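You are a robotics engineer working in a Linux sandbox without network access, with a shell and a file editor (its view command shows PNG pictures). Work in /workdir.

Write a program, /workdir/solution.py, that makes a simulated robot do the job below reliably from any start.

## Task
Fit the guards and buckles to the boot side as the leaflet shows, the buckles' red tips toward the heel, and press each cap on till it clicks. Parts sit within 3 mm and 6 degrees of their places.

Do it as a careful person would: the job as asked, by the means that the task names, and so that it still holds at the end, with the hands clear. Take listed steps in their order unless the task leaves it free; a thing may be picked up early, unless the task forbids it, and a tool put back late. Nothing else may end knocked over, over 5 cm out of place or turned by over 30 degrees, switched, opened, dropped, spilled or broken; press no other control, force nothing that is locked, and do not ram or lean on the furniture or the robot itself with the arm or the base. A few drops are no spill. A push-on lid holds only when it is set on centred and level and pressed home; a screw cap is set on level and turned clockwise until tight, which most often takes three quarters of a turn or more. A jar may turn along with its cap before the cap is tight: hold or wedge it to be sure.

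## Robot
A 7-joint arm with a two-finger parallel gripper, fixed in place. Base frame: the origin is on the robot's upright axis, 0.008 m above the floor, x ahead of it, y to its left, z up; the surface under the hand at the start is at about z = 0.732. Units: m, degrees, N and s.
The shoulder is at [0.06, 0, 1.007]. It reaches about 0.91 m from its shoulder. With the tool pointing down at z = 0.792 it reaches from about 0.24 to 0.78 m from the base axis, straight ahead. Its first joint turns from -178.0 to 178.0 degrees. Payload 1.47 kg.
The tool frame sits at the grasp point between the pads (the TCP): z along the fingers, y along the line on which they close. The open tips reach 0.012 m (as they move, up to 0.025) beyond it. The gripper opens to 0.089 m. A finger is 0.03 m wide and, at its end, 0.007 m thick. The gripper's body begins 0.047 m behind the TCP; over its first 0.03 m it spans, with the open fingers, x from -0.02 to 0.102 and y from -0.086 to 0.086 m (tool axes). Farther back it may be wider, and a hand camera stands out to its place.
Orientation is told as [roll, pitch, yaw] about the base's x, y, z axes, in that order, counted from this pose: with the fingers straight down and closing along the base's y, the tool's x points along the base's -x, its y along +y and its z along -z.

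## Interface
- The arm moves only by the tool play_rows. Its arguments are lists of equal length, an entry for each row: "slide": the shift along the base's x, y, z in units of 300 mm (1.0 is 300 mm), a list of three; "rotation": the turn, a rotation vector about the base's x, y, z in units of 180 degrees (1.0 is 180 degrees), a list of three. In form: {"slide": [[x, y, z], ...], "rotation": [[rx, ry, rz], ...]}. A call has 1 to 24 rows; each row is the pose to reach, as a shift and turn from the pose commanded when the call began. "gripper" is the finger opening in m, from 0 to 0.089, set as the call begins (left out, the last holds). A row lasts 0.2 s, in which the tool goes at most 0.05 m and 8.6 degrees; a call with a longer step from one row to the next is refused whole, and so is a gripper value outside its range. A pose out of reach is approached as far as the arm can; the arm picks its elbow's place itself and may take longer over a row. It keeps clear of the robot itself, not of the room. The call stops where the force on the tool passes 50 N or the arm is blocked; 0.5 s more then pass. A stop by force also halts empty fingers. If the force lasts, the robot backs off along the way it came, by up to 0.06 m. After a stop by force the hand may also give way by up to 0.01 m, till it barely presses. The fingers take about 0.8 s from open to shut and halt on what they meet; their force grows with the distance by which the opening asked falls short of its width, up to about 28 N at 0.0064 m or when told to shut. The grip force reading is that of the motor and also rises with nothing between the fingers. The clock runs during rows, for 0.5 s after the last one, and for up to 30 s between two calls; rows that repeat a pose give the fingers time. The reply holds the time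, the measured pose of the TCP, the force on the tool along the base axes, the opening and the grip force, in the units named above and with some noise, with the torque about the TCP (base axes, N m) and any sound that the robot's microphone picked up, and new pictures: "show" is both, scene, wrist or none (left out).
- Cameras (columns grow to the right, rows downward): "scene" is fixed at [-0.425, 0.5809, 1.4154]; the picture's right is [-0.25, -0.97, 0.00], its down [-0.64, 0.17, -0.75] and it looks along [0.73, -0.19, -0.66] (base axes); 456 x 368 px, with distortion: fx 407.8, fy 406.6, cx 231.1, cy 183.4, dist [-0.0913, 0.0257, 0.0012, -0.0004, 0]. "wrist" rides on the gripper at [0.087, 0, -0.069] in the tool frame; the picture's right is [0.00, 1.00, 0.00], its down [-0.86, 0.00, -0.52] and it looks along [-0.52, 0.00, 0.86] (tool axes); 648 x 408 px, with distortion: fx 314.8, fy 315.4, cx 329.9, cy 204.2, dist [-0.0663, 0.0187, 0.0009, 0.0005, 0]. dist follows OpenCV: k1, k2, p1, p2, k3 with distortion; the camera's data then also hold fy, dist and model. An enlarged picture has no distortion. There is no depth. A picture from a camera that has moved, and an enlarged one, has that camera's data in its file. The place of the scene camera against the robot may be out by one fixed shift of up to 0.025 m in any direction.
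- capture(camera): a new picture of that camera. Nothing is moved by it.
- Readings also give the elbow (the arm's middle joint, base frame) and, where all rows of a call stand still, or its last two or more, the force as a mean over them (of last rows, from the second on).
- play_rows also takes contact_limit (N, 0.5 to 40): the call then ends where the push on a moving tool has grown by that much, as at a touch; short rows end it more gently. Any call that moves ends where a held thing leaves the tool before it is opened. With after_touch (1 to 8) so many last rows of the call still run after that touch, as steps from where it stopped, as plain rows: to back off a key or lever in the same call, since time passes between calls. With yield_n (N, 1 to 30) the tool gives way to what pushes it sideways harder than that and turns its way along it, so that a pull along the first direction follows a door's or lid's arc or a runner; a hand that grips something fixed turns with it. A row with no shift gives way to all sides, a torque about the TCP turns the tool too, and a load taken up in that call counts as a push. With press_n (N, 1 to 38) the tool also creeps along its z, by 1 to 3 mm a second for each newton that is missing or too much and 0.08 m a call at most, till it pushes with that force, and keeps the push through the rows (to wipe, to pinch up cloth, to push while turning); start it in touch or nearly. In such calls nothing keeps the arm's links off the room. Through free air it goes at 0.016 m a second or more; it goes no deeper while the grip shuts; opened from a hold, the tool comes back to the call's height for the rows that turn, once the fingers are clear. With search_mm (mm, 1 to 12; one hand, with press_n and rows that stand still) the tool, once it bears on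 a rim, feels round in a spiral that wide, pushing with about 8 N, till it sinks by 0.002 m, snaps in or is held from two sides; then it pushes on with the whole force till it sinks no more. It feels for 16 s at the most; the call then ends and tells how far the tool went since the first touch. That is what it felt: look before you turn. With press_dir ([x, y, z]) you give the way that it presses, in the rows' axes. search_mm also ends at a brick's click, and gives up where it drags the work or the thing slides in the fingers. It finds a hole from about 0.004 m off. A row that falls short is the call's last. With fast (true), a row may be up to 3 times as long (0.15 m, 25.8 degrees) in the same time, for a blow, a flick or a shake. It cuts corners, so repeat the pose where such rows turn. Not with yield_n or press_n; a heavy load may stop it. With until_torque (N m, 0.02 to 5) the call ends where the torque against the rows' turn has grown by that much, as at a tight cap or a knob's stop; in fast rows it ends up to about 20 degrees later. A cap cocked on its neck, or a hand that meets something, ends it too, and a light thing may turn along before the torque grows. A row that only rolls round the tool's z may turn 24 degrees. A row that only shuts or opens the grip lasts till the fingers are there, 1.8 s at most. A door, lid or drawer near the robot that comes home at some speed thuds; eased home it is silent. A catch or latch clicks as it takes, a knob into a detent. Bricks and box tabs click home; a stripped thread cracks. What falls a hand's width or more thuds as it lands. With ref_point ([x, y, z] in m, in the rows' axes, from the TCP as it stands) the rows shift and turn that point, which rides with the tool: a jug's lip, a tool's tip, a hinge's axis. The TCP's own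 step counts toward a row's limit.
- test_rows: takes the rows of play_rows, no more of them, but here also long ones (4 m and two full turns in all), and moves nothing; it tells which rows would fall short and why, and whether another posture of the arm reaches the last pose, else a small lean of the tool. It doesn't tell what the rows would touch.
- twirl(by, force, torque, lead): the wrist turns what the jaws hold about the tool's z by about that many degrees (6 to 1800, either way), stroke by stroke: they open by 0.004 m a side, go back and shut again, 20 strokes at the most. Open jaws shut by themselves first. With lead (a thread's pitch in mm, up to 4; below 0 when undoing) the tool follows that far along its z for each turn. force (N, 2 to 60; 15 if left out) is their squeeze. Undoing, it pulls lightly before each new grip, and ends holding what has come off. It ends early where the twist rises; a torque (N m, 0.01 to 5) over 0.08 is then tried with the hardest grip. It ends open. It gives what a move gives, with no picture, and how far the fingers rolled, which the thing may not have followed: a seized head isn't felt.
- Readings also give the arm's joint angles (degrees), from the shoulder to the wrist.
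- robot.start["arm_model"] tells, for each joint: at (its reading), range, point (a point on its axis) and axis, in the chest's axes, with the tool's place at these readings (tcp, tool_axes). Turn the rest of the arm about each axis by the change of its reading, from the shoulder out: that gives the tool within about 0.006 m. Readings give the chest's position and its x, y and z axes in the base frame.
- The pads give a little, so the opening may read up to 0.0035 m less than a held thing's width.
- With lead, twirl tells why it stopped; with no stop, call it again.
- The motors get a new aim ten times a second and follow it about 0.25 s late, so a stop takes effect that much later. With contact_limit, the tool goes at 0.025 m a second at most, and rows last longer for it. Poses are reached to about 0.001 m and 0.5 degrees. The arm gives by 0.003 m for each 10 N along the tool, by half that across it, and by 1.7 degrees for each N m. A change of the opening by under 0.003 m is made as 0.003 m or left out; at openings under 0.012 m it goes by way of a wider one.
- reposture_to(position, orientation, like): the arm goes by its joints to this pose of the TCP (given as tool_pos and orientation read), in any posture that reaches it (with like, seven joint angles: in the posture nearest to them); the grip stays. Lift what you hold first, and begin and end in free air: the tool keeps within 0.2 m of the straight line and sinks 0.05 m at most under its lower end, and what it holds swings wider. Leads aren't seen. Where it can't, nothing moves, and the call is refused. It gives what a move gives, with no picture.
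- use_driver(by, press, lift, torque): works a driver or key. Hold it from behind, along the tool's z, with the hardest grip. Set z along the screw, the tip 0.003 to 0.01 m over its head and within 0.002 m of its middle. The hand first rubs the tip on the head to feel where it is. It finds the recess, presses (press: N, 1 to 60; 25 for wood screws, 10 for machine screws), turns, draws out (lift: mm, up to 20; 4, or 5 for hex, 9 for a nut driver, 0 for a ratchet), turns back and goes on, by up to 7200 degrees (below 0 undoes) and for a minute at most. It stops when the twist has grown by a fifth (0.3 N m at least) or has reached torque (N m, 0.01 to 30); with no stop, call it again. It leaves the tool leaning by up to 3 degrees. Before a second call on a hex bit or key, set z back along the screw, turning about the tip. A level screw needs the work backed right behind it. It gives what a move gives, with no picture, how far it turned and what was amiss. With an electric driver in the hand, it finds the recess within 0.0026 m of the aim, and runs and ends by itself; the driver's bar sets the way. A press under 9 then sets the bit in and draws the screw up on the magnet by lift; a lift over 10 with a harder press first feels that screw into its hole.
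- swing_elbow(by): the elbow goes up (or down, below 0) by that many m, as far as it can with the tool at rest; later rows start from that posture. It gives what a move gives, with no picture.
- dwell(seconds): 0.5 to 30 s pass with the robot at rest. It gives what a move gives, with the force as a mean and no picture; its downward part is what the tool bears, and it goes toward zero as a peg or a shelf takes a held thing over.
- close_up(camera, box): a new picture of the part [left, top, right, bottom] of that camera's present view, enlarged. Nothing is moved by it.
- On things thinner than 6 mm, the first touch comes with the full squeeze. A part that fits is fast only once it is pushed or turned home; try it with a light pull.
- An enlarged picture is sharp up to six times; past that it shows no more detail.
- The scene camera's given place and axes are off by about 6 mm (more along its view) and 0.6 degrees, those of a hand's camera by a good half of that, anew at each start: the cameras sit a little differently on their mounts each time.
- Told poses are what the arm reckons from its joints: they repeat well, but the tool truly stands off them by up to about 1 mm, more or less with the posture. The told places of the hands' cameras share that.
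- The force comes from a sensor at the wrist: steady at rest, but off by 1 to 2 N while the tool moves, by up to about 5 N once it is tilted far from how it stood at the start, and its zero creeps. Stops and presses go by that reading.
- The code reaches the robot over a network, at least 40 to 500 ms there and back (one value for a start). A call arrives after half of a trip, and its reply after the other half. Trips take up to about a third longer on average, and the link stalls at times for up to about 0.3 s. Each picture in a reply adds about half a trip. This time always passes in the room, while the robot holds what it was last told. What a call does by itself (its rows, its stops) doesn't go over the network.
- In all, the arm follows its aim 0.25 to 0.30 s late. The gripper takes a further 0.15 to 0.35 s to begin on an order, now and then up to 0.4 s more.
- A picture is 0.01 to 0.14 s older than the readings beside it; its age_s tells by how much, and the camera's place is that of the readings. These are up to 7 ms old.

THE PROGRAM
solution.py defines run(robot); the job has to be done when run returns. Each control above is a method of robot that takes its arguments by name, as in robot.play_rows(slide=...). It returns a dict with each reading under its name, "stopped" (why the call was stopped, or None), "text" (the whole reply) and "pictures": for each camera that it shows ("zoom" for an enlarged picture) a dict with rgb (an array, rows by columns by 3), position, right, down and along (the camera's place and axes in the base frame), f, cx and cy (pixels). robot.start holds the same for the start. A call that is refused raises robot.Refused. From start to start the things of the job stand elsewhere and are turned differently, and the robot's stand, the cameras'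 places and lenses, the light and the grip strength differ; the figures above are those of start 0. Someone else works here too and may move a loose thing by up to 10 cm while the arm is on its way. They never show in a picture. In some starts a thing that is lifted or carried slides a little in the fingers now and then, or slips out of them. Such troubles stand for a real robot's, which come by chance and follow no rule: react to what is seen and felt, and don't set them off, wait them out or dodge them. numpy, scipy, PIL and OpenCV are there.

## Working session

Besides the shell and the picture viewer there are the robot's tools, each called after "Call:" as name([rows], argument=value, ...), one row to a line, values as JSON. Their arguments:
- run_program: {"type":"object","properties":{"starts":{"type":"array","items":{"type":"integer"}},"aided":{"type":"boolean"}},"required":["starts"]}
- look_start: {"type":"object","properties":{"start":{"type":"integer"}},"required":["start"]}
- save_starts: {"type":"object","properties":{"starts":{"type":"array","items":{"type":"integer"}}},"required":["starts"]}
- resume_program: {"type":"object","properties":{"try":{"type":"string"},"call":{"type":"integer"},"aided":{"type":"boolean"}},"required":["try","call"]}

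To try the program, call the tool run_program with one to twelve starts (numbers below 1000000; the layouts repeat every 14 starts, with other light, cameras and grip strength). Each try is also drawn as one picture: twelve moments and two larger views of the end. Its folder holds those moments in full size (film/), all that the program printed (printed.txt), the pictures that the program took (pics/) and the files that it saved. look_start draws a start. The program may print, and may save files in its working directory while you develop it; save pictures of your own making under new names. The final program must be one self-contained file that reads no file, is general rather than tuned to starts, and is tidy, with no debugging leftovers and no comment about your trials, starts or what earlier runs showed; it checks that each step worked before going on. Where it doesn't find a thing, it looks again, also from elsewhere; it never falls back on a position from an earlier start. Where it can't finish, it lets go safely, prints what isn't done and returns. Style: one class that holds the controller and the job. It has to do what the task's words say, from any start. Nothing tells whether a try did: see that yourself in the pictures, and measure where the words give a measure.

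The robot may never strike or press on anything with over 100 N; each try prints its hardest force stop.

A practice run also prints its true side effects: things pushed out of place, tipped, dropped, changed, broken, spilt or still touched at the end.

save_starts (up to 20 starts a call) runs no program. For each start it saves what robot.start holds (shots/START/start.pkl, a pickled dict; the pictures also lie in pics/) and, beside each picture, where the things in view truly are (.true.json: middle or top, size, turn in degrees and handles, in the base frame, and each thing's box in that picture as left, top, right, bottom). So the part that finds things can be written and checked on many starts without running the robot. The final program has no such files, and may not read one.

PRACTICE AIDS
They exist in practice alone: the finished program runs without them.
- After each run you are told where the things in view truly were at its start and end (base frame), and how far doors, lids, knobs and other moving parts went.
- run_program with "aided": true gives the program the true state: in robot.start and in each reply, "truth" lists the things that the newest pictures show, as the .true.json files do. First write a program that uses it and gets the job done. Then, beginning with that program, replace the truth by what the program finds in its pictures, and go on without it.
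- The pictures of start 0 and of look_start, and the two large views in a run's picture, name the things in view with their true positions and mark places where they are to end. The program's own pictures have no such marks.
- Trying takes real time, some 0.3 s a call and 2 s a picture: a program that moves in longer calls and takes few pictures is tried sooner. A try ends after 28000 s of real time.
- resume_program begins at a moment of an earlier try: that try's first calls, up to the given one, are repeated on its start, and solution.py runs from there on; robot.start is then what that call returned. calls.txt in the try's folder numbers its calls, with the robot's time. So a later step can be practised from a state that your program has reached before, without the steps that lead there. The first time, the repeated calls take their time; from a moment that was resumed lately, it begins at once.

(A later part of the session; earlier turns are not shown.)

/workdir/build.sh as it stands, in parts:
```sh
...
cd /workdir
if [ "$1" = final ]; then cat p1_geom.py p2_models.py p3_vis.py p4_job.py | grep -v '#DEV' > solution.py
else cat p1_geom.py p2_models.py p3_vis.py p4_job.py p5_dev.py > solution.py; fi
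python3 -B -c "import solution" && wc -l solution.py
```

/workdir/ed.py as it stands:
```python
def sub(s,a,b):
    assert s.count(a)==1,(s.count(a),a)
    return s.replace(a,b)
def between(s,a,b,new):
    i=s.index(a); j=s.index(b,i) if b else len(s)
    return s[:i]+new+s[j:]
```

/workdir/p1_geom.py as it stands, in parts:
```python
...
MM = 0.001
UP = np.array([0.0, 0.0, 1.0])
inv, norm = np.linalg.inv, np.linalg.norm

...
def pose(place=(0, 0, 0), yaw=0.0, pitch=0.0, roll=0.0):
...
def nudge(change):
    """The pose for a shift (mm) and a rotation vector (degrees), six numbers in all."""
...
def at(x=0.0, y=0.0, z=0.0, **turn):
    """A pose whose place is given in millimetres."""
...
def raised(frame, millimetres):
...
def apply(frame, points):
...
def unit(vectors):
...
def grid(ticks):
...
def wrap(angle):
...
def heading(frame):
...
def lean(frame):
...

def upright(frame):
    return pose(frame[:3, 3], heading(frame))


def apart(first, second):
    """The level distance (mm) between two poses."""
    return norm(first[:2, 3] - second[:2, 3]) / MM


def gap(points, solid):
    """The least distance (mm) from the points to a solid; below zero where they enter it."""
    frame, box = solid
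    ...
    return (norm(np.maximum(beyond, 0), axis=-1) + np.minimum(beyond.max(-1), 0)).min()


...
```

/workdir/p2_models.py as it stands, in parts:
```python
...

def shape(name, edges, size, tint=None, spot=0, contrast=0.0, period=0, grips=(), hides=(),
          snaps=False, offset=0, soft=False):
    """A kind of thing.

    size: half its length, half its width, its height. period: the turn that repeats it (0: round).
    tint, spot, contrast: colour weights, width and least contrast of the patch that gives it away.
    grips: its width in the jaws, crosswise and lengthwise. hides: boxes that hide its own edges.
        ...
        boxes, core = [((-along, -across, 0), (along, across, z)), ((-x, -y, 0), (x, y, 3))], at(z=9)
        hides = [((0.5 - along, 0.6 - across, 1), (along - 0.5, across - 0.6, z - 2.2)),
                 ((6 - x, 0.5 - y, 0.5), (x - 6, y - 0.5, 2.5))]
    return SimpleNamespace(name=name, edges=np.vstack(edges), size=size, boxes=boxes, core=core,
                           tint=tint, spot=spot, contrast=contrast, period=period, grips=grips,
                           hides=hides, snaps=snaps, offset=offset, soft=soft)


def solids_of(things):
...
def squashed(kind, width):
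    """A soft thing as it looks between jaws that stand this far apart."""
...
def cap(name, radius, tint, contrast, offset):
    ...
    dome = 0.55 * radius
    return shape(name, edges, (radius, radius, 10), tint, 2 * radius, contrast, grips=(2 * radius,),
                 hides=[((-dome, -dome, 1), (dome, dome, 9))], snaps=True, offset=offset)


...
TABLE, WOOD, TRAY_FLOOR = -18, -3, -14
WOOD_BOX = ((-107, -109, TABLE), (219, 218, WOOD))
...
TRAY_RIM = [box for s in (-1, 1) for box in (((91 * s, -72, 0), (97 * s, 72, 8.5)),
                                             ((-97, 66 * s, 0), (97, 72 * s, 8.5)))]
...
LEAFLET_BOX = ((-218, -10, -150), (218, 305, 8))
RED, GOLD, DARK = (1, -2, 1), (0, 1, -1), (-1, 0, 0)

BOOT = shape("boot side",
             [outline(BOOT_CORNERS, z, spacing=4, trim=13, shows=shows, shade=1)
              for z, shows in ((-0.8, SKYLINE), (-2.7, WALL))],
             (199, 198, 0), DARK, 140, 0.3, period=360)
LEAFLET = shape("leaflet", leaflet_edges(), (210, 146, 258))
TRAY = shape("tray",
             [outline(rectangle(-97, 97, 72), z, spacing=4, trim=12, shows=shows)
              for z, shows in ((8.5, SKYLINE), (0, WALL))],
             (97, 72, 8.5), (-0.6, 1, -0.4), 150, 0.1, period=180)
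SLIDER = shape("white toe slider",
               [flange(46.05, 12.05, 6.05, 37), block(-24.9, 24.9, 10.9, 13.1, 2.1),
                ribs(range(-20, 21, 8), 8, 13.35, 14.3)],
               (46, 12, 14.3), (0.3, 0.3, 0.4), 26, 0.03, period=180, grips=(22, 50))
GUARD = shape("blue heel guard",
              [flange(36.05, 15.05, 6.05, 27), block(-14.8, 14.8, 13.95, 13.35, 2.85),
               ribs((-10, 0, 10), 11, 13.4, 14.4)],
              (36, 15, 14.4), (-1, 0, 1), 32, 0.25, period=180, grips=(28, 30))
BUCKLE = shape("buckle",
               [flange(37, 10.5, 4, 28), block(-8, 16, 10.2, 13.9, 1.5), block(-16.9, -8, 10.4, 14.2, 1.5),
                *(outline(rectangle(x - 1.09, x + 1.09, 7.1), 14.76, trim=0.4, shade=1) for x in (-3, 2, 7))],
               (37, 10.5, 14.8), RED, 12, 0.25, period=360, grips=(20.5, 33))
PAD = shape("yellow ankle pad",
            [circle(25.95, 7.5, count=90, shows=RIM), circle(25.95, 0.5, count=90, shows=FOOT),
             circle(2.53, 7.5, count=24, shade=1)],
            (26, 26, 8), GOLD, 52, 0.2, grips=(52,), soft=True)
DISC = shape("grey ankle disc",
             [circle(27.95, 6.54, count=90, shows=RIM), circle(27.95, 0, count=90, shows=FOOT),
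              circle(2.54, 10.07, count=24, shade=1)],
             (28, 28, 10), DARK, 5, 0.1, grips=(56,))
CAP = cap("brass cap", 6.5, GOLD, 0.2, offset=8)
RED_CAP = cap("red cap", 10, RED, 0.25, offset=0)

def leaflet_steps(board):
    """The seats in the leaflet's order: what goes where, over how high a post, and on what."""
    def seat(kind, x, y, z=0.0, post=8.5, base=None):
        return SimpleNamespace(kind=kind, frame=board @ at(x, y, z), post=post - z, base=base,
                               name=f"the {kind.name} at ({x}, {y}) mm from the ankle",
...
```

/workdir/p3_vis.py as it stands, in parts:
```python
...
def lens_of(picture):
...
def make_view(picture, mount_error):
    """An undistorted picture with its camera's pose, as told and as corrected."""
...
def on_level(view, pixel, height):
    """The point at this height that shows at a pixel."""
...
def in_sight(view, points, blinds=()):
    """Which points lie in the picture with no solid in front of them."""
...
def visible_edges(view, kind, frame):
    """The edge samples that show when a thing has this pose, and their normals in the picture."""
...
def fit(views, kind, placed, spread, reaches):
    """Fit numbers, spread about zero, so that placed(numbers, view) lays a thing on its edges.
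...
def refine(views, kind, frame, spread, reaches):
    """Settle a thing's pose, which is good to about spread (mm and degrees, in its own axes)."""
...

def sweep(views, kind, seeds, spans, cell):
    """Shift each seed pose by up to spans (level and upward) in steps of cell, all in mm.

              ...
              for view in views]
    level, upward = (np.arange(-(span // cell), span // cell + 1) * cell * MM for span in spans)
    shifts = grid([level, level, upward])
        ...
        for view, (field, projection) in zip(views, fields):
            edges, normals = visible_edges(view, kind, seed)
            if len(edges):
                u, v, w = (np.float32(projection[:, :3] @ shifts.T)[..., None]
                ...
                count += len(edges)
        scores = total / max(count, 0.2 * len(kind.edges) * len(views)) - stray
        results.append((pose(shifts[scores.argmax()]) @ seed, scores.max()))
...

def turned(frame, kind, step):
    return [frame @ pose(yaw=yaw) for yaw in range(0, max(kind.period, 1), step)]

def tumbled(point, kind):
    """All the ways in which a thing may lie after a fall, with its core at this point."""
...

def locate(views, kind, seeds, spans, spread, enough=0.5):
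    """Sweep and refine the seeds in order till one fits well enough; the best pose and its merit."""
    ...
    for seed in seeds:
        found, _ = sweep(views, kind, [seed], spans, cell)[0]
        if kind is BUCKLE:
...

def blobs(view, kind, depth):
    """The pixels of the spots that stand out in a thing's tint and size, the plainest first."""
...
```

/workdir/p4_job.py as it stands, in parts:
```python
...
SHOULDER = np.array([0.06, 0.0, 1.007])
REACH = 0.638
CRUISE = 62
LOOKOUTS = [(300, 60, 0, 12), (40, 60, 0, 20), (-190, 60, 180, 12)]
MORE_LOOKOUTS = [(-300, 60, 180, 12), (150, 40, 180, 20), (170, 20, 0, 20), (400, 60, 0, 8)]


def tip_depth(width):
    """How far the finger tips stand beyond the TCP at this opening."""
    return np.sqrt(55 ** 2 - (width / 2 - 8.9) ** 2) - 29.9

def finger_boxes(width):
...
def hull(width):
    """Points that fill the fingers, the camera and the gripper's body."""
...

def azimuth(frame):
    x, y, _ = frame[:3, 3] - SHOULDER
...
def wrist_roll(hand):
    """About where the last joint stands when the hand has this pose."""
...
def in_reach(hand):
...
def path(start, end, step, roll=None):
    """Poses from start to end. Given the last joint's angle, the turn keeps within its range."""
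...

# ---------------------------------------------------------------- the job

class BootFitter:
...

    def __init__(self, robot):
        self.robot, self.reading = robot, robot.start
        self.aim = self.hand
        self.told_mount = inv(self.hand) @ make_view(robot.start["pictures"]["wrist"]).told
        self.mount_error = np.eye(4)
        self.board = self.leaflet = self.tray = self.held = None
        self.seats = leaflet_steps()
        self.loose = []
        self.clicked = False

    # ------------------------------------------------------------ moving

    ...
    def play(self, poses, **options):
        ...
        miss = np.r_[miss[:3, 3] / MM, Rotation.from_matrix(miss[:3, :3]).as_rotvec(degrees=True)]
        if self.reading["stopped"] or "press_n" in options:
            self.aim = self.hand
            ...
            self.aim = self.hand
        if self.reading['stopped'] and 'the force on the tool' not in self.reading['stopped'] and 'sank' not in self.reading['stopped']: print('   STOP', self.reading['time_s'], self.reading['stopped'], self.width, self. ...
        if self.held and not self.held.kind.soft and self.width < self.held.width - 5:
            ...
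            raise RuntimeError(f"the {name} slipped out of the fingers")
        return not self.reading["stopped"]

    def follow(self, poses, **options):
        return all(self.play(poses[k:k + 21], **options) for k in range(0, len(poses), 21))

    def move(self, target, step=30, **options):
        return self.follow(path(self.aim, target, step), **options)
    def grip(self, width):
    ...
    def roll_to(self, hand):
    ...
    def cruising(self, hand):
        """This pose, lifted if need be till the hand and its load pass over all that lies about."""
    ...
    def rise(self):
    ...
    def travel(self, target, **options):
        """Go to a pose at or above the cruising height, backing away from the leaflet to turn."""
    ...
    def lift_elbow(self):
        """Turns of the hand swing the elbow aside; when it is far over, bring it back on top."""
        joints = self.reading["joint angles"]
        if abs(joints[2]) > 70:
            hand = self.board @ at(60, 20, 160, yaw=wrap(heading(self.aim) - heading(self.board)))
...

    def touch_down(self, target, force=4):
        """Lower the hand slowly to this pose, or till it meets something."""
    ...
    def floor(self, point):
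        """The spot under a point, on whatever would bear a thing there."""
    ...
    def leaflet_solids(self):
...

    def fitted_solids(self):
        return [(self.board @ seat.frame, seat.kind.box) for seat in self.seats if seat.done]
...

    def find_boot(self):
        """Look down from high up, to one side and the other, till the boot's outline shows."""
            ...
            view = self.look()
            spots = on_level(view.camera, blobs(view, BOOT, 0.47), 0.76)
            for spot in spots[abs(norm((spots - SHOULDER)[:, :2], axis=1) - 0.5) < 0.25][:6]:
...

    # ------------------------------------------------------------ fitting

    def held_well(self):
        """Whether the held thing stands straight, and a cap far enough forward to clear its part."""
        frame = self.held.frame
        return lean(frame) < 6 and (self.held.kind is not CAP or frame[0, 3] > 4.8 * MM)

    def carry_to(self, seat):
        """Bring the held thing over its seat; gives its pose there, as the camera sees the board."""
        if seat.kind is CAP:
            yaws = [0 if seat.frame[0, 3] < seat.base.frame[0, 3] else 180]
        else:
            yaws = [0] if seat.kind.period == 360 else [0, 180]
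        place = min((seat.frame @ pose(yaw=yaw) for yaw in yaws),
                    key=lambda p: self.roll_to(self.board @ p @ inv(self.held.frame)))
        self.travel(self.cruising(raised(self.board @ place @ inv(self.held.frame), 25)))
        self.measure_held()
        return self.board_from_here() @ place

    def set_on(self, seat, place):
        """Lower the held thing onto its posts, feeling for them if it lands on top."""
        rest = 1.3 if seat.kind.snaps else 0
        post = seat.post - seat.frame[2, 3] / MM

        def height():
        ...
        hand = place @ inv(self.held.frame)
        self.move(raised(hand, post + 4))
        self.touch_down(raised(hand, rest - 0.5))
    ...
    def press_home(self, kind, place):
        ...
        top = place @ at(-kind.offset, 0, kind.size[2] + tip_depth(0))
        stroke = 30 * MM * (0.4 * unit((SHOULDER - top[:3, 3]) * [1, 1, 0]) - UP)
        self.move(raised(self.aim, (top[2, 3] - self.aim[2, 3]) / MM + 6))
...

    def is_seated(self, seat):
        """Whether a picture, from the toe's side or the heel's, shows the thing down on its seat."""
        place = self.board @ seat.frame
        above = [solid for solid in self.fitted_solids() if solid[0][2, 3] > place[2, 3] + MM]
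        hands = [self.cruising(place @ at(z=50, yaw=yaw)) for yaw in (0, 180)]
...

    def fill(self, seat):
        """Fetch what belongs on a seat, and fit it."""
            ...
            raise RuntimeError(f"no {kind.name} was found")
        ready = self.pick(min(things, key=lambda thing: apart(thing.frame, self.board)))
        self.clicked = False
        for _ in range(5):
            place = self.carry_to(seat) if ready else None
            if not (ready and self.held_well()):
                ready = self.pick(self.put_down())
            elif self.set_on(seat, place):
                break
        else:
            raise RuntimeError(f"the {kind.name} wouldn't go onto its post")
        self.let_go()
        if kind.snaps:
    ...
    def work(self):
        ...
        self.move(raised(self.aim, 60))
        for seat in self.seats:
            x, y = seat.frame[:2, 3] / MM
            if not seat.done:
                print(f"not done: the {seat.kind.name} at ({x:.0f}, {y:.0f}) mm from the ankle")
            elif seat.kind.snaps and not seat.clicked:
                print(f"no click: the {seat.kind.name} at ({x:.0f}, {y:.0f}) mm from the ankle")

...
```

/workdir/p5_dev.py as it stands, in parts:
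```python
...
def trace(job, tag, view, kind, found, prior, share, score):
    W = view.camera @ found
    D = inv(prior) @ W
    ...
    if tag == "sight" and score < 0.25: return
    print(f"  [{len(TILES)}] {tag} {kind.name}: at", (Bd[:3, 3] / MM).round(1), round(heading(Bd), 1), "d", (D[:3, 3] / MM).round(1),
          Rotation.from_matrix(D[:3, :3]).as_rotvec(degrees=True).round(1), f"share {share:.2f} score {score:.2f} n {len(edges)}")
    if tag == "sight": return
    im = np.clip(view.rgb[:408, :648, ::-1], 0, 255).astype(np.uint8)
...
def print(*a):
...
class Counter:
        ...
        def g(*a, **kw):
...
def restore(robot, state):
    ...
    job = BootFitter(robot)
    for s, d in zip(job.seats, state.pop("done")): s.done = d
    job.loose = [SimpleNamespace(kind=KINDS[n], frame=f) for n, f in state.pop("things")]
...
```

```bash
cd /workdir && python3 - <<'E'
from ed import *
s=open('p3_vis.py').read()
s=sub(s,'''def sweep(views, kind, seeds, spans, cell):
    """Shift each seed pose by up to spans (level and upward) in steps of cell, all in mm.''','''def sweep(views, kind, seeds, spans, cell, axes=LEVEL, every=1):
    """Shift each seed pose along the axes by up to spans, in steps of cell (mm).''')
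s=between(s,"    level, upward = (","    stray =",'''    shifts = grid([np.arange(-(span // cell), span // cell + 1) for span in spans])
    shifts = shifts * cell * MM @ axes[:3, :3].T
''')
s=sub(s,"            edges, normals = visible_edges(view, kind, seed)\n","            edges, normals = (rows[::every] for rows in visible_edges(view, kind, seed))\n")
s=sub(s,"0.2 * len(kind.edges) * len(views))","0.15 * len(kind.edges) * len(views) / every)")
s=sub(s,"spread, enough=0.5):","spread, axes=LEVEL, enough=0.5):")
s=sub(s,"[seed], spans, cell)[0]","[seed], spans, cell, axes)[0]")
open('p3_vis.py','w').write(s)
s=open('p1_geom.py').read()
s=sub(s,"inv, norm =","LEVEL = np.eye(4)\ninv, norm =")
open('p1_geom.py','w').write(s)
s=open('p2_models.py').read()
s=sub(s,"size, tint=None, spot=0, contrast=0.0, period=0, grips=(), hides=(),\n          snaps","size, cues=(), period=0, grips=(), hides=(), snaps")
s=sub(s,"    tint, spot, contrast: colour weights, width and least contrast of the patch that gives it away.","    cues: patches that give it away, each as colour weights, width and least contrast.")
s=sub(s,"tint=tint, spot=spot, contrast=contrast, period=period, grips=grips,\n                           hides=hides, snaps","cues=cues, period=period, grips=grips, hides=hides,\n                           snaps")
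s=sub(s,"(0.5 - along, 0.6 - across, 1), (along - 0.5,","(0.8 - along, 0.6 - across, 1), (along - 0.8,")
s=sub(s,"tint, 2 * radius, contrast, grips","[(tint, 2 * radius, contrast)], grips")
for a in ("DARK, 140, 0.3","(-0.6, 1, -0.4), 150, 0.1","(0.3, 0.3, 0.4), 26, 0.03","(-1, 0, 1), 32, 0.25","RED, 12, 0.25","GOLD, 52, 0.2"): s=sub(s,a,f"[({a})]")
s=sub(s,"DARK, 5, 0.1","[(DARK, 5, 0.1), (GREY, 56, 0.2)]")
s=sub(s,"(-0.6, 1, -0.4)","GREEN"); s=sub(s,"(0.3, 0.3, 0.4)","WHITE"); s=sub(s,"(-1, 0, 1)","BLUE")
s=sub(s,"RED, GOLD, DARK = (1, -2, 1), (0, 1, -1), (-1, 0, 0)","RED, GOLD, GREEN, BLUE = (1, -2, 1), (0, 1, -1), (-0.6, 1, -0.4), (-1, 0, 1)\nDARK, GREY, WHITE = (-1, 0, 0), (-0.5, 0, 1), (0.3, 0.3, 0.4)")
s=sub(s,"\n\n\ndef leaflet_steps","\nPARTS = (GUARD, PAD, CAP, RED_CAP, BUCKLE, SLIDER, DISC)\n\n\ndef leaflet_steps")
open('p2_models.py','w').write(s)

s=open('p4_job.py').read()
s=between(s,"def gap(","def azimuth","")
s=between(s,"def apart(","# ---------------------------------------------------------------- the job","")
s=between(s,"LOOKOUTS = ","\n\ndef tip_depth","LOOKOUTS = [(300, 60, 0, 12), (40, 60, 0, 20), (-190, 60, 180, 12),\n            (-300, 60, 180, 12), (150, 40, 180, 20), (170, 20, 0, 20), (400, 60, 0, 8)]\n")
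s=between(s,"    def __init__","    # ------------------------------------------------------------ moving",'''    def __init__(self, robot):
        self.robot, self.reading = robot, robot.start
        self.aim = self.hand
        self.mount_error = LEVEL
        self.told_mount = inv(self.hand) @ make_view(robot.start["pictures"]["wrist"], LEVEL).told
        self.board = self.leaflet = self.tray = self.held = None
        self.seats, self.loose = leaflet_steps(LEVEL), []
        self.clicked = False

''')
s=between(s,"        if self.reading[\"stopped\"] or \"press_n\"","        if self.reading['stopped'] and",'''        arrived = not self.reading["stopped"] and (norm(miss) < 2.5 or "contact_limit" in options)
        if not (arrived or self.reading["stopped"]):
            self.reading = self.robot.dwell(seconds=1)
            print("   dwell", miss, self.reading["joint angles"])  #DEV
        if not arrived or "press_n" in options:
            self.aim = self.hand
        else:
            self.aim = poses[-1] if "contact_limit" in options else poses[-1] @ nudge(0.3 * miss)
''')
s=sub(s,'        return not self.reading["stopped"]\n','        return arrived\n')
s=between(s,"    def follow","    def move",'''    def follow(self, poses, **options):
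        return all(self.play(poses[k:k + 22], **options) for k in range(0, len(poses), 22))

''')
s=sub(s,"if abs(joints[2]) > 70:","if abs(joints[2]) > 65 or joints[1] < -35:")
s=sub(s,"    def touch_down",'''    def hover(self, hand, **options):
        """Bring the empty hand as near to a pose as its reach and the leaflet allow."""
        hand, points = hand.copy(), hull(89)
        while not in_reach(hand) or any(gap(apply(hand, points), s) < 5 for s in self.leaflet_solids()):
            hand[:3, 3] += 0.01 * unit(SHOULDER - hand[:3, 3])
        self.lift_elbow()
        with suppress(RuntimeError):
            self.travel(hand, **options)

    def touch_down''')
s=between(s,"    def fitted_solids","    def find_boot",'''    def fitted(self):
        return [seat for seat in self.seats if seat.done]

    def obstacles(self, thing):
        """The solids that the hand must keep off as it takes a thing, its own flange among them."""
        posts = [(seat.frame, ((-2.5, -2.5, -20), (2.5, 2.5, seat.post)))
                 for seat in self.seats if seat.kind.snaps]
        return ([(self.board, WOOD_BOX)] + posts + self.leaflet_solids() + solids_of([thing])[1:]
                + [(self.tray, box) for box in TRAY_RIM if self.tray is not None]
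                + solids_of(other for other in self.fitted() + self.loose if other is not thing))

    def is_known(self, kind, point):
        alike = [thing for thing in self.fitted() + self.loose if thing.kind is kind]
        return any(gap(point, solid) < 1.5 for solid in solids_of(alike))

    def lacking(self, kind):
        wanted = sum(seat.kind is kind and not seat.done for seat in self.seats)
        return wanted > sum(thing.kind is kind for thing in self.loose)

    # ------------------------------------------------------------ looking

    def as_view(self, picture):
        view = make_view(picture, self.mount_error)
        view.blinds += [(self.hand, box) for box in finger_boxes(self.width - 2)]
        return view

    def look(self):
        return self.as_view(self.robot.capture(camera="wrist")["pictures"]["wrist"])

    def zoom(self, frame, size):
        """An enlarged picture of what lies within size (mm, along each axis) of a pose."""
        whole = self.robot.start["pictures"]["wrist"]
        full = np.array(np.shape(whole["rgb"])[1::-1])
        camera = self.hand @ self.told_mount @ self.mount_error
        corners = apply(inv(camera) @ frame, grid(np.outer(size, (-MM, MM))))
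        pixels = cv2.projectPoints(corners, np.zeros(3), np.zeros(3), lens_of(whole),
                                   np.array(whole.get("dist", np.zeros(5)), float))[0][:, 0]
        half = full * np.clip((np.ptp(pixels, axis=0) / full).max(), 1 / 6, 0.9) / 2
        middle = np.clip((pixels.min(0) + pixels.max(0)) / 2, half, full - half)
        box = [int(edge) for edge in (*(middle - half), *(middle + half))]
        return self.as_view(self.robot.close_up(camera="wrist", box=box)["pictures"]["zoom"])

    def look_from(self, x, y, yaw, pitch, height=350, **options):
        """Take a picture with the camera at this place over the board."""
        camera = self.board @ at(x, y, height, yaw=yaw, pitch=pitch)
        self.hover(camera @ pose(-self.told_mount[:3, 3]), **options)
        return self.look()

    def measure(self, kind, frame, span, blinds=()):
        """The pose of a thing that should lie like this, give or take a level shift; or None."""
        view = self.zoom(frame @ kind.core, (*np.add(kind.size[:2], span / 2 + 2), 9))
        view.blinds += blinds
        seeds = [pose(frame[:3, 3], yaw) @ pose(-frame[:3, 3]) @ frame for yaw in (0, -4, 4)]
        found, merit = locate([view], kind, seeds, (span, span, 0), (2, 2, 0.3, 0.5, 0.5, 2))
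        trace(self, "measure", view, kind, found, frame, 0, merit)  #DEV
        as_thought = lean(inv(frame) @ found) < 3 and abs(found - frame)[2, 3] < 2.5 * MM
        return found if merit > 0.36 and as_thought else None

    def examine(self, kind, point):
        """The pose of a thing near this point, however it lies, seen from three sides; or None."""
        spot = raised(self.floor(point), 10)
        span, cell = 6 + kind.size[0] / 2, min(3, kind.size[0] / 6.5)
        views = []
        for yaw in (0, -90, 180)[::1 if wrist_roll(self.aim) < 0 else -1]:
            self.hover(self.cruising(spot @ at(z=60, yaw=yaw)), gripper=0.089)
            views.append(self.zoom(spot, (kind.size[0] + span / 2,) * 2 + (10,)))
        rough = sweep(views, kind, tumbled(spot[:3, 3], kind), (span, span, 9), cell,
                      every=len(kind.edges) // 100)
        found, merit = locate(views, kind, [frame for frame, _ in rough[:16]], (cell / 2,) * 3,
                              (2, 2, 2, 6, 6, 6 if kind.period else 0.01), enough=0.75)
        for view in views: trace(self, "examine", view, kind, found, spot, rough[0][1], merit)  #DEV
        return found if merit > 0.27 else None

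    def measure_held(self):
        """Bring the pose of the held thing in the hand up to date."""
        kind, frame = self.held.kind, self.held.frame
        core = (frame @ kind.core)[:3, 3]
        seeds = [self.hand @ pose(core, pitch=pitch) @ pose(-core) @ frame
                 for pitch in sorted(range(-48, 49, 6), key=abs)]
        view = self.zoom(seeds[0] @ kind.core, (*np.add(kind.size[:2], 6), 11))
        found, merit = locate([view], squashed(kind, self.width) if kind.soft else kind, seeds,
                              (8, 1, 6), (2, 2, 2, 2, 2, 1 if kind.period else 0.01), self.hand)
        trace(self, "held", view, kind, found, seeds[0], 0, merit)  #DEV
        if merit < 0.27:
            raise RuntimeError(f"the {kind.name} isn't seen in the fingers")
        self.held.frame = inv(self.hand) @ found

''')
s=between(s,"            spots = on_level(view.camera, blobs(view, BOOT","    # ------------------------------------------------------------ fitting",'''            spots = [on_level(view, pixel, 0.76) for pixel in blobs(view, *BOOT.cues[0], 0.47)]
            for spot in [spot for spot in spots if 0.25 < norm((spot - SHOULDER)[:2]) < 0.75][:6]:
                found, _ = sweep([view], BOOT, turned(pose(spot), BOOT), (110, 110, 0), 6)[0]
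                found, share = refine([view], BOOT, found, (10, 10, 20, 0.3, 0.3, 3), (12, 8, 4, 2))
                trace(self, "boot", view, BOOT, found, pose(spot), share, 0)  #DEV
                if share > 0.85 and len(visible_edges(view, BOOT, found)[0]) > 0.3 * len(BOOT.edges):
                    self.board = upright(found)
                    return
        raise RuntimeError("the boot side wasn't found")

    def calibrate(self):
        """Fit the board's pose and the error of the camera's mount to views from several sides."""
        def placed(change, view):
            return view.camera @ inv(view.told @ nudge(change[6:])) @ self.board @ nudge(change[:6])

        places = ((0, 70, 180, 30), (210, 60, 180, -5), (50, 170, -90, 0), (-90, 30, 0, -5), (120, 70, 0, 30))
        views = [self.look_from(*place, height=210) for place in places]
        change, share = fit(views, BOOT, placed, (10, 10, 15, 0.03, 0.03, 2, 4, 4, 6, 0.4, 0.4, 0.4),
                            (16, 12, 8, 5, 3, 2, 1.5))
        print("calibrate", change.round(2), share)  #DEV
        if share < 0.7:
            raise RuntimeError("the views of the boot side don't agree")
        self.board, self.mount_error = self.board @ nudge(change[:6]), nudge(change[6:])
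        self.seats = leaflet_steps(self.board)

    def board_from_here(self):
        """The board's pose as the camera sees it now, which takes out the arm's own error here."""
        view = self.look()
        view.blinds += solids_of(self.fitted())
        view.blinds += [(self.hand @ frame, box) for frame, box in solids_of([self.held])]
        found, share = refine([view], BOOT, self.board, (1, 1, 0.1, 0.02, 0.02, 0.3), (3, 1.5, 1))
        trace(self, "board", view, BOOT, found, self.board, share, 0)  #DEV
        return found if share > 0.6 else self.board

    def find_leaflet(self):
        """Find the leaflet that stands behind the board, so as to keep clear of it."""
        for x in (100, -50, 250):
            view = self.look_from(x, 250, -90, 24, height=380)
            seeds = [self.board @ at(x, 280, TABLE + 2, yaw=yaw) for yaw in np.arange(-24, 25, 1.5)]
            found, score = sweep([view], LEAFLET, seeds, (150, 75, 0), 3, self.board)[0]
            trace(self, "leaflet", view, LEAFLET, found, seeds[16], 0, score)  #DEV
            if score > 0.5:
                self.leaflet = found
                return

    def sightings(self, view, kind):
        """What may be things of a kind not yet known, in a whole picture: rough poses and scores."""
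        cell, span = max(1.2, kind.size[0] / 25), 0.6 * kind.size[0] if kind.period else 6
        for cue in kind.cues:
            seeds = []
            for pixel in blobs(view, *cue, 0.4):
                seed = self.board
                for _ in range(2):
                    seed = self.floor(on_level(view, pixel, seed[2, 3] + 0.8 * kind.size[2] * MM))
                x, y, _ = (inv(self.board) @ seed)[:3, 3] / MM
                if abs(x - 50) < 600 and abs(y - 70) < 330 and in_sight(view, seed[:3, 3]):
                    seeds.append(seed)
            for seed in seeds[:7 if kind.period else 30]:
                if not self.is_known(kind, raised(seed, 7)[:3, 3]):
                    found, score = sweep([view], kind, turned(seed, kind), (span, span, 0), cell, seed)[0]
                    trace(self, "sight", view, kind, found, seed, 0, score)  #DEV
                    if score > 0.35:
                        found, _ = refine([view], kind, found, (2, 2, 0.1, 0.1, 0.1, 3), (2 * cell, cell))
                    yield found, score

    def note(self, kind, frame):
        if frame is not None and not self.is_known(kind, (frame @ kind.core)[:3, 3]):
            self.loose.append(SimpleNamespace(kind=kind, frame=frame))

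    def survey(self):
        """Find the tray and all that is still to be fitted, from more places if need be.

        While something is missing, the likeliest doubtful spots get a closer look as well.
        """
        self.loose, self.tray = [], None
        mishap, doubts, examined = self.hand, [], []
        for count, lookout in enumerate(LOOKOUTS, 1):
            view = self.look_from(*lookout, gripper=0.089 if count <= 3 else 0.0)
            view.blinds += self.leaflet_solids()
            if self.tray is None:
                self.tray = next((frame for frame, score in self.sightings(view, TRAY) if score > 0.35), None)
            for kind in filter(self.lacking, PARTS):
                for rough, score in self.sightings(view, kind):
                    doubts.append((apart(rough, mishap) / 600 - score, kind, raised(rough, 7)[:3, 3]))
                    if score > 0.35:
                        self.note(kind, self.measure(kind, rough, 3))
                    if not self.lacking(kind):
                        break
            for _, kind, point in sorted(doubts, key=lambda doubt: doubt[0]):
                fresh = all(other is not kind or norm(point - spot) > kind.size[0] * MM / 2
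                            for other, spot in examined)
                if len(examined) < 2 * count - 4 and fresh and self.lacking(kind) and not self.is_known(kind, point):
                    examined.append((kind, point))
                    self.note(kind, self.examine(kind, point))
            if not any(map(self.lacking, PARTS)):
                break
        print("survey", self.reading["time_s"], len(self.loose), [k.name for k in PARTS if self.lacking(k)])  #DEV

    # ------------------------------------------------------------ taking

    def grasps(self, kind, frame):
        """Ways to take a thing that lies like this, each with a cost.

        Cheapest are those that let it be fitted at once or, if it has toppled, be stood up.
        """
        core = (frame @ kind.core)[:3, 3]
        styles = [(0, over) for over in (kind.offset, CORNER, -CORNER)]
        styles += [(pitch, 13 * min(pitch / 25, 1)) for pitch in range(-25, 51, 5) if pitch]
        for turn in range(0, 360, 90 if kind.period else 15):
            lengthwise = bool(kind.period and turn % 180)
            width = kind.grips[lengthwise]
            jaws = (frame @ pose(yaw=turn))[:3, 1]
            if abs(jaws[2]) > (0.5 if kind.period else 0.2):
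                continue
            for (pitch, over), shallow in product(styles, (0, 2.5)):
                depth = (5 if kind.period else 3.6) - shallow - (15 - abs(over)) * abs(np.sin(np.radians(pitch)))
                hand = pose(core - depth * MM * UP, np.degrees(np.arctan2(-jaws[0], jaws[1])), pitch)
                hand = hand @ at(-over, 0, tip_depth(width - 2))
                if lean(frame) < 45:
                    handy = over == kind.offset and not lengthwise
                else:
                    handy = over == CORNER and hand[:3, 0] @ frame[:3, 2] < 0.3
                roll = abs(wrist_roll(hand))
                cost = (40 * (not handy) + 0.5 * abs(pitch) + 10 * shallow + 200 * jaws[2] ** 2
                        + max(0, roll - 125) + self.roll_to(hand) / 90)
                if roll < 160 and in_reach(hand):
                    for play in (14, 7, 4):
                        yield SimpleNamespace(hand=hand, turn=turn * bool(kind.period), width=width,
                                              opening=width + play, cost=cost + 90 / play)

    def best_grasp(self, thing):
        best, solids = None, self.obstacles(thing)
        solids = [solid for solid in solids if gap(thing.frame[:3, 3], solid) < 200]
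        for grasp in sorted(self.grasps(thing.kind, thing.frame), key=lambda g: g.cost):
            if best and grasp.cost > best.cost:
                break
            points = apply(grasp.hand, hull(grasp.opening))
            gaps = np.array([gap(points, solid) for solid in solids] + [5])
            grasp.cost += 4 * (np.maximum(3.5 - gaps, 0) ** 2).sum()
            if gaps.min() > 0.3 and (not best or grasp.cost < best.cost):
                best = grasp
        if not best:
            raise RuntimeError(f"the fingers can't get at the {thing.kind.name}")
        return best

    def approach(self, thing):
        """Bring the open hand over a thing; gives the grasp that it is ready for."""
        self.lift_elbow()
        grasp = self.best_grasp(thing)
        print("pick", thing.kind.name, self.reading["time_s"], Rotation.from_matrix((inv(self.board) @ grasp.hand)[:3, :3]).as_euler("ZYX", degrees=True).round(), (inv(grasp.hand) @ thing.frame @ thing.kind.core)[:3, 3] / MM, grasp.opening, round(grasp.cost, 1))  #DEV
        self.travel(self.cruising(raised(grasp.hand, 30)), gripper=grasp.opening * MM)
        return grasp

    def pick(self, thing):
        """Take a loose thing, after a last look at it."""
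        kind, grasp = thing.kind, self.approach(thing)
        frame = self.measure(kind, thing.frame, 8)
        if frame is None:
            frame = self.examine(kind, thing.frame[:3, 3])
            if frame is None:
                raise RuntimeError(f"the {kind.name} isn't where it was")
            thing.frame = frame
            grasp = self.approach(thing)
        hand = pose(frame[:3, 3], heading(frame @ inv(thing.frame))) @ pose(-thing.frame[:3, 3]) @ grasp.hand
        self.move(raised(hand, 26))
        self.move(hand, step=5, contact_limit=6)
        print("   down", (inv(hand) @ self.hand)[:3, 3] / MM, self.reading["joint angles"], str(self.reading["stopped"])[:17])  #DEV
        if norm((self.hand - hand)[:3, 3]) > 3 * MM:
            raise RuntimeError(f"the fingers didn't get down to the {kind.name}")
        self.grip(grasp.width - 9)
        print("   width", round(self.width, 1), self.reading["force"])  #DEV
        if not (kind.soft or abs(self.width - grasp.width) < 4.5):
            self.grip(grasp.opening)
            raise RuntimeError(f"the fingers missed the {kind.name}")
        core = inv(self.hand) @ frame @ kind.core
        core = pose(core[:3, 3] * [1, 0, 1], pitch=pitch_of(core)) @ pose(yaw=-grasp.turn)
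        self.held = SimpleNamespace(kind=kind, width=grasp.width, frame=core @ inv(kind.core))
        self.loose = [other for other in self.loose if other is not thing]
        self.rise()

    def let_go(self, play=8):
        width, self.held = self.held.width, None
        self.grip(width + play)

    def put_down(self):
        """Set the held thing on a free spot of the bare wood, as upright as the hand can turn it."""
        def hand_for_it():
            core = held.frame @ held.kind.core
            needed = wrap(-pitch_of(core) - 30) + 30
            turn = dict(yaw=-90, pitch=np.clip(needed, -25, 60)) if needed > -50 else {}
            return spot @ at(z=2, **turn) @ pose(-core[:3, 3])

        held = self.held
        spots = [self.board @ at(x, y, WOOD) for x, y in ((140, 100), (160, 45), (140, 150))]
        spot = max(spots, key=lambda s: min([90] + [apart(s, t.frame) for t in self.loose]))
        self.travel(self.cruising(raised(hand_for_it(), 40)))
        with suppress(RuntimeError):
            self.measure_held()
        hand = hand_for_it()
        self.move(raised(hand, 30))
        if self.move(raised(hand, 16), step=5, contact_limit=6):
            self.touch_down(hand)
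        print("   put", (inv(spot) @ self.hand @ held.frame @ held.kind.core)[:3, 3] / MM, round(lean(self.hand @ held.frame)), round(lean(self.hand)), self.reading["force"], self.reading["joint angles"])  #DEV
        self.let_go(20)
        self.rise()
        self.loose.append(SimpleNamespace(kind=held.kind, frame=pose(spot[:3, 3], heading(hand @ held.frame))))
        return self.loose[-1]

''')
s=between(s,"    def held_well","    def set_on",'''    def held_well(self):
        """Whether the held thing stands straight, and a cap far enough forward to clear its part."""
        kind, frame = self.held.kind, self.held.frame
        return lean(frame) < 6 and abs(frame[0, 0]) > 0.9 and (kind is not CAP or frame[0, 3] > 4.8 * MM)

    def carry_to(self, seat):
        """Bring the held thing over its seat; gives its pose there, as the camera sees the board."""
        places = [seat.frame @ pose(yaw=yaw) for yaw in ((0,) if seat.kind is BUCKLE else (0, 180))]
        if seat.kind is CAP:
            places = [place for place in places if (inv(place) @ seat.base.frame)[0, 3] > 0]
        place = min(places, key=lambda place: self.roll_to(place @ inv(self.held.frame)))
        self.travel(self.cruising(raised(place @ inv(self.held.frame), seat.post + 12)))
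        self.measure_held()
        return self.board_from_here() @ inv(self.board) @ place

''')
s=sub(s,"        post = seat.post - seat.frame[2, 3] / MM\n","")
s=sub(s,"raised(hand, post + 4)","raised(hand, seat.post + 4)")
s=between(s,"        place = self.board @ seat.frame\n        above","    def fill",'''        place = seat.frame
        above = solids_of(other for other in self.fitted() if other.base is seat)
        hands = [self.cruising(place @ at(z=50, yaw=yaw)) for yaw in (0, 180)]
        for hand in sorted(hands, key=self.roll_to):
            self.travel(hand, gripper=(seat.kind.grips[0] + 14) * MM)
            frame = self.measure(seat.kind, place, 2.5, above)
            if frame is not None and apart(frame, place) < 2.5 and abs(heading(inv(place) @ frame)) < 5:
                return True
        return False

''')
s=between(s,"        ready = self.pick(min(","        else:\n            raise RuntimeError(f\"the {kind.name} wouldn't",'''        self.pick(min(things, key=lambda thing: apart(thing.frame, self.board)))
        self.clicked = False
        for _ in range(6):
            place = self.carry_to(seat) if self.held_well() else None
            if not self.held_well():
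                self.pick(self.put_down())
            elif self.set_on(seat, place):
                break
''')
s=between(s,"        stroke = 30","    def is_seated",'''        stroke = MM * (0.4 * unit((SHOULDER - top[:3, 3]) * [1, 1, 0]) - UP)
        self.move(raised(self.aim, (top[2, 3] - self.aim[2, 3]) / MM + 6))
        self.grip(0)
        self.move(raised(top, 4))
        self.touch_down(top, 15)
        for depth in range(8, 40, 4):
            self.move(pose(depth * stroke) @ top, step=2.5, contact_limit=30)
            print("   press", (inv(top) @ self.hand)[:3, 3] / MM, self.reading["force"], str(self.reading["stopped"])[:17], self.reading.get("heard"))  #DEV
            if self.clicked or self.reading["force"][2] > 38:
                break
        self.follow([self.aim] + path(self.aim, top, 6) + path(top, raised(top, 8), 6))

''')
s=between(s,"        for seat in self.seats:\n            x, y = seat.frame","\n\ndef run",'''        for seat in self.seats:
            if not seat.done:
                print(f"not done: {seat.name}")
            elif seat.kind.snaps and not seat.clicked:
                print(f"pressed, but no click was heard: {seat.name}")
''')
s=sub(s,"CRUISE = 62\n","CRUISE = 62\nCORNER = 11.5\n")
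open('p4_job.py','w').write(s)

s=open('p1_geom.py').read()
s=sub(s,"def upright",'''def pitch_of(frame):
    return np.degrees(np.arctan2(frame[0, 2], frame[2, 2]))


def upright''')
open('p1_geom.py','w').write(s)
s=open('p3_vis.py').read()
s=sub(s,"def turned(frame, kind, step):","def turned(frame, kind):"); s=sub(s,"1), step)]","1), 5)]")
s=between(s,"def blobs(",None,'''def blobs(view, weights, width, contrast, depth):
    """The pixels of the spots that stand out in this tint and width (mm), the plainest first."""
    size = width * MM * view.lens[0, 0] / depth
    tint = cv2.GaussianBlur(np.log(view.rgb + 12) @ np.float32(weights), (0, 0), 1)
    tint = cv2.morphologyEx(tint, cv2.MORPH_TOPHAT, np.ones((2 * round(0.8 * size) + 5,) * 2))
    tint = cv2.GaussianBlur(tint, (0, 0), size / 4)
    peaks = tint == cv2.dilate(tint, np.ones((2 * round(0.6 * size) + 5,) * 2))
    rows, columns = np.nonzero(peaks & (tint > contrast))
    return np.column_stack([columns, rows])[np.argsort(-tint[rows, columns])]


''')
open('p3_vis.py','w').write(s)
s=open('p5_dev.py').read()
s=sub(s,"W = view.camera @ found","W = found")
s=sub(s,'''round(heading(Bd), 1), "d"''','''round(heading(Bd)), f"lean {lean(Bd):.0f} d"''')
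s=sub(s,'''f"share {share:.2f} score {score:.2f} n {len(edges)}")''','''(f"share {share:.2f} " if share else "") + f"score {score:.2f} n {len(edges)}")''')
s=sub(s,'''    for s, d in zip(job.seats''','''    job.seats = leaflet_steps(state["board"])
    for s, d in zip(job.seats''')
s=sub(s,'''    if tag == "sight": return''','''    if tag in ("sight", "board"): return''')
open('p5_dev.py','w').write(s)
E
./build.sh; grep "== call" runs/018_start10/log.txt | sed -n 5,7p; grep "== call" runs/018_start8/log.txt | head -3;  grep "== call" runs/018_start0/log.txt | sed -n 12,13p;  awk '$2>56 && $2<58' runs/018_start8/calls.txt; awk '$2>184 && $2<186' runs/018_start10/calls.txt; awk '$2>492 && $2<493' runs/018_start0/calls.txt
```

```text
1162 solution.py
== call 124 seat 4 brass cap 168.5
== call 166 seat 4 brass cap 220.4
== call 189 seat 5 brass cap 254.7
== call 43 seat 0 white toe slider 41.8
== call 85 seat 0 white toe slider 87.1
== call 129 seat 0 white toe slider 132.7
== call 290 seat 11 brass cap 474.4
== call 324 seat 11 brass cap 529.1
50 56.8 s play_rows
133 184.9 s play_rows
299 492.4 s play_rows
```

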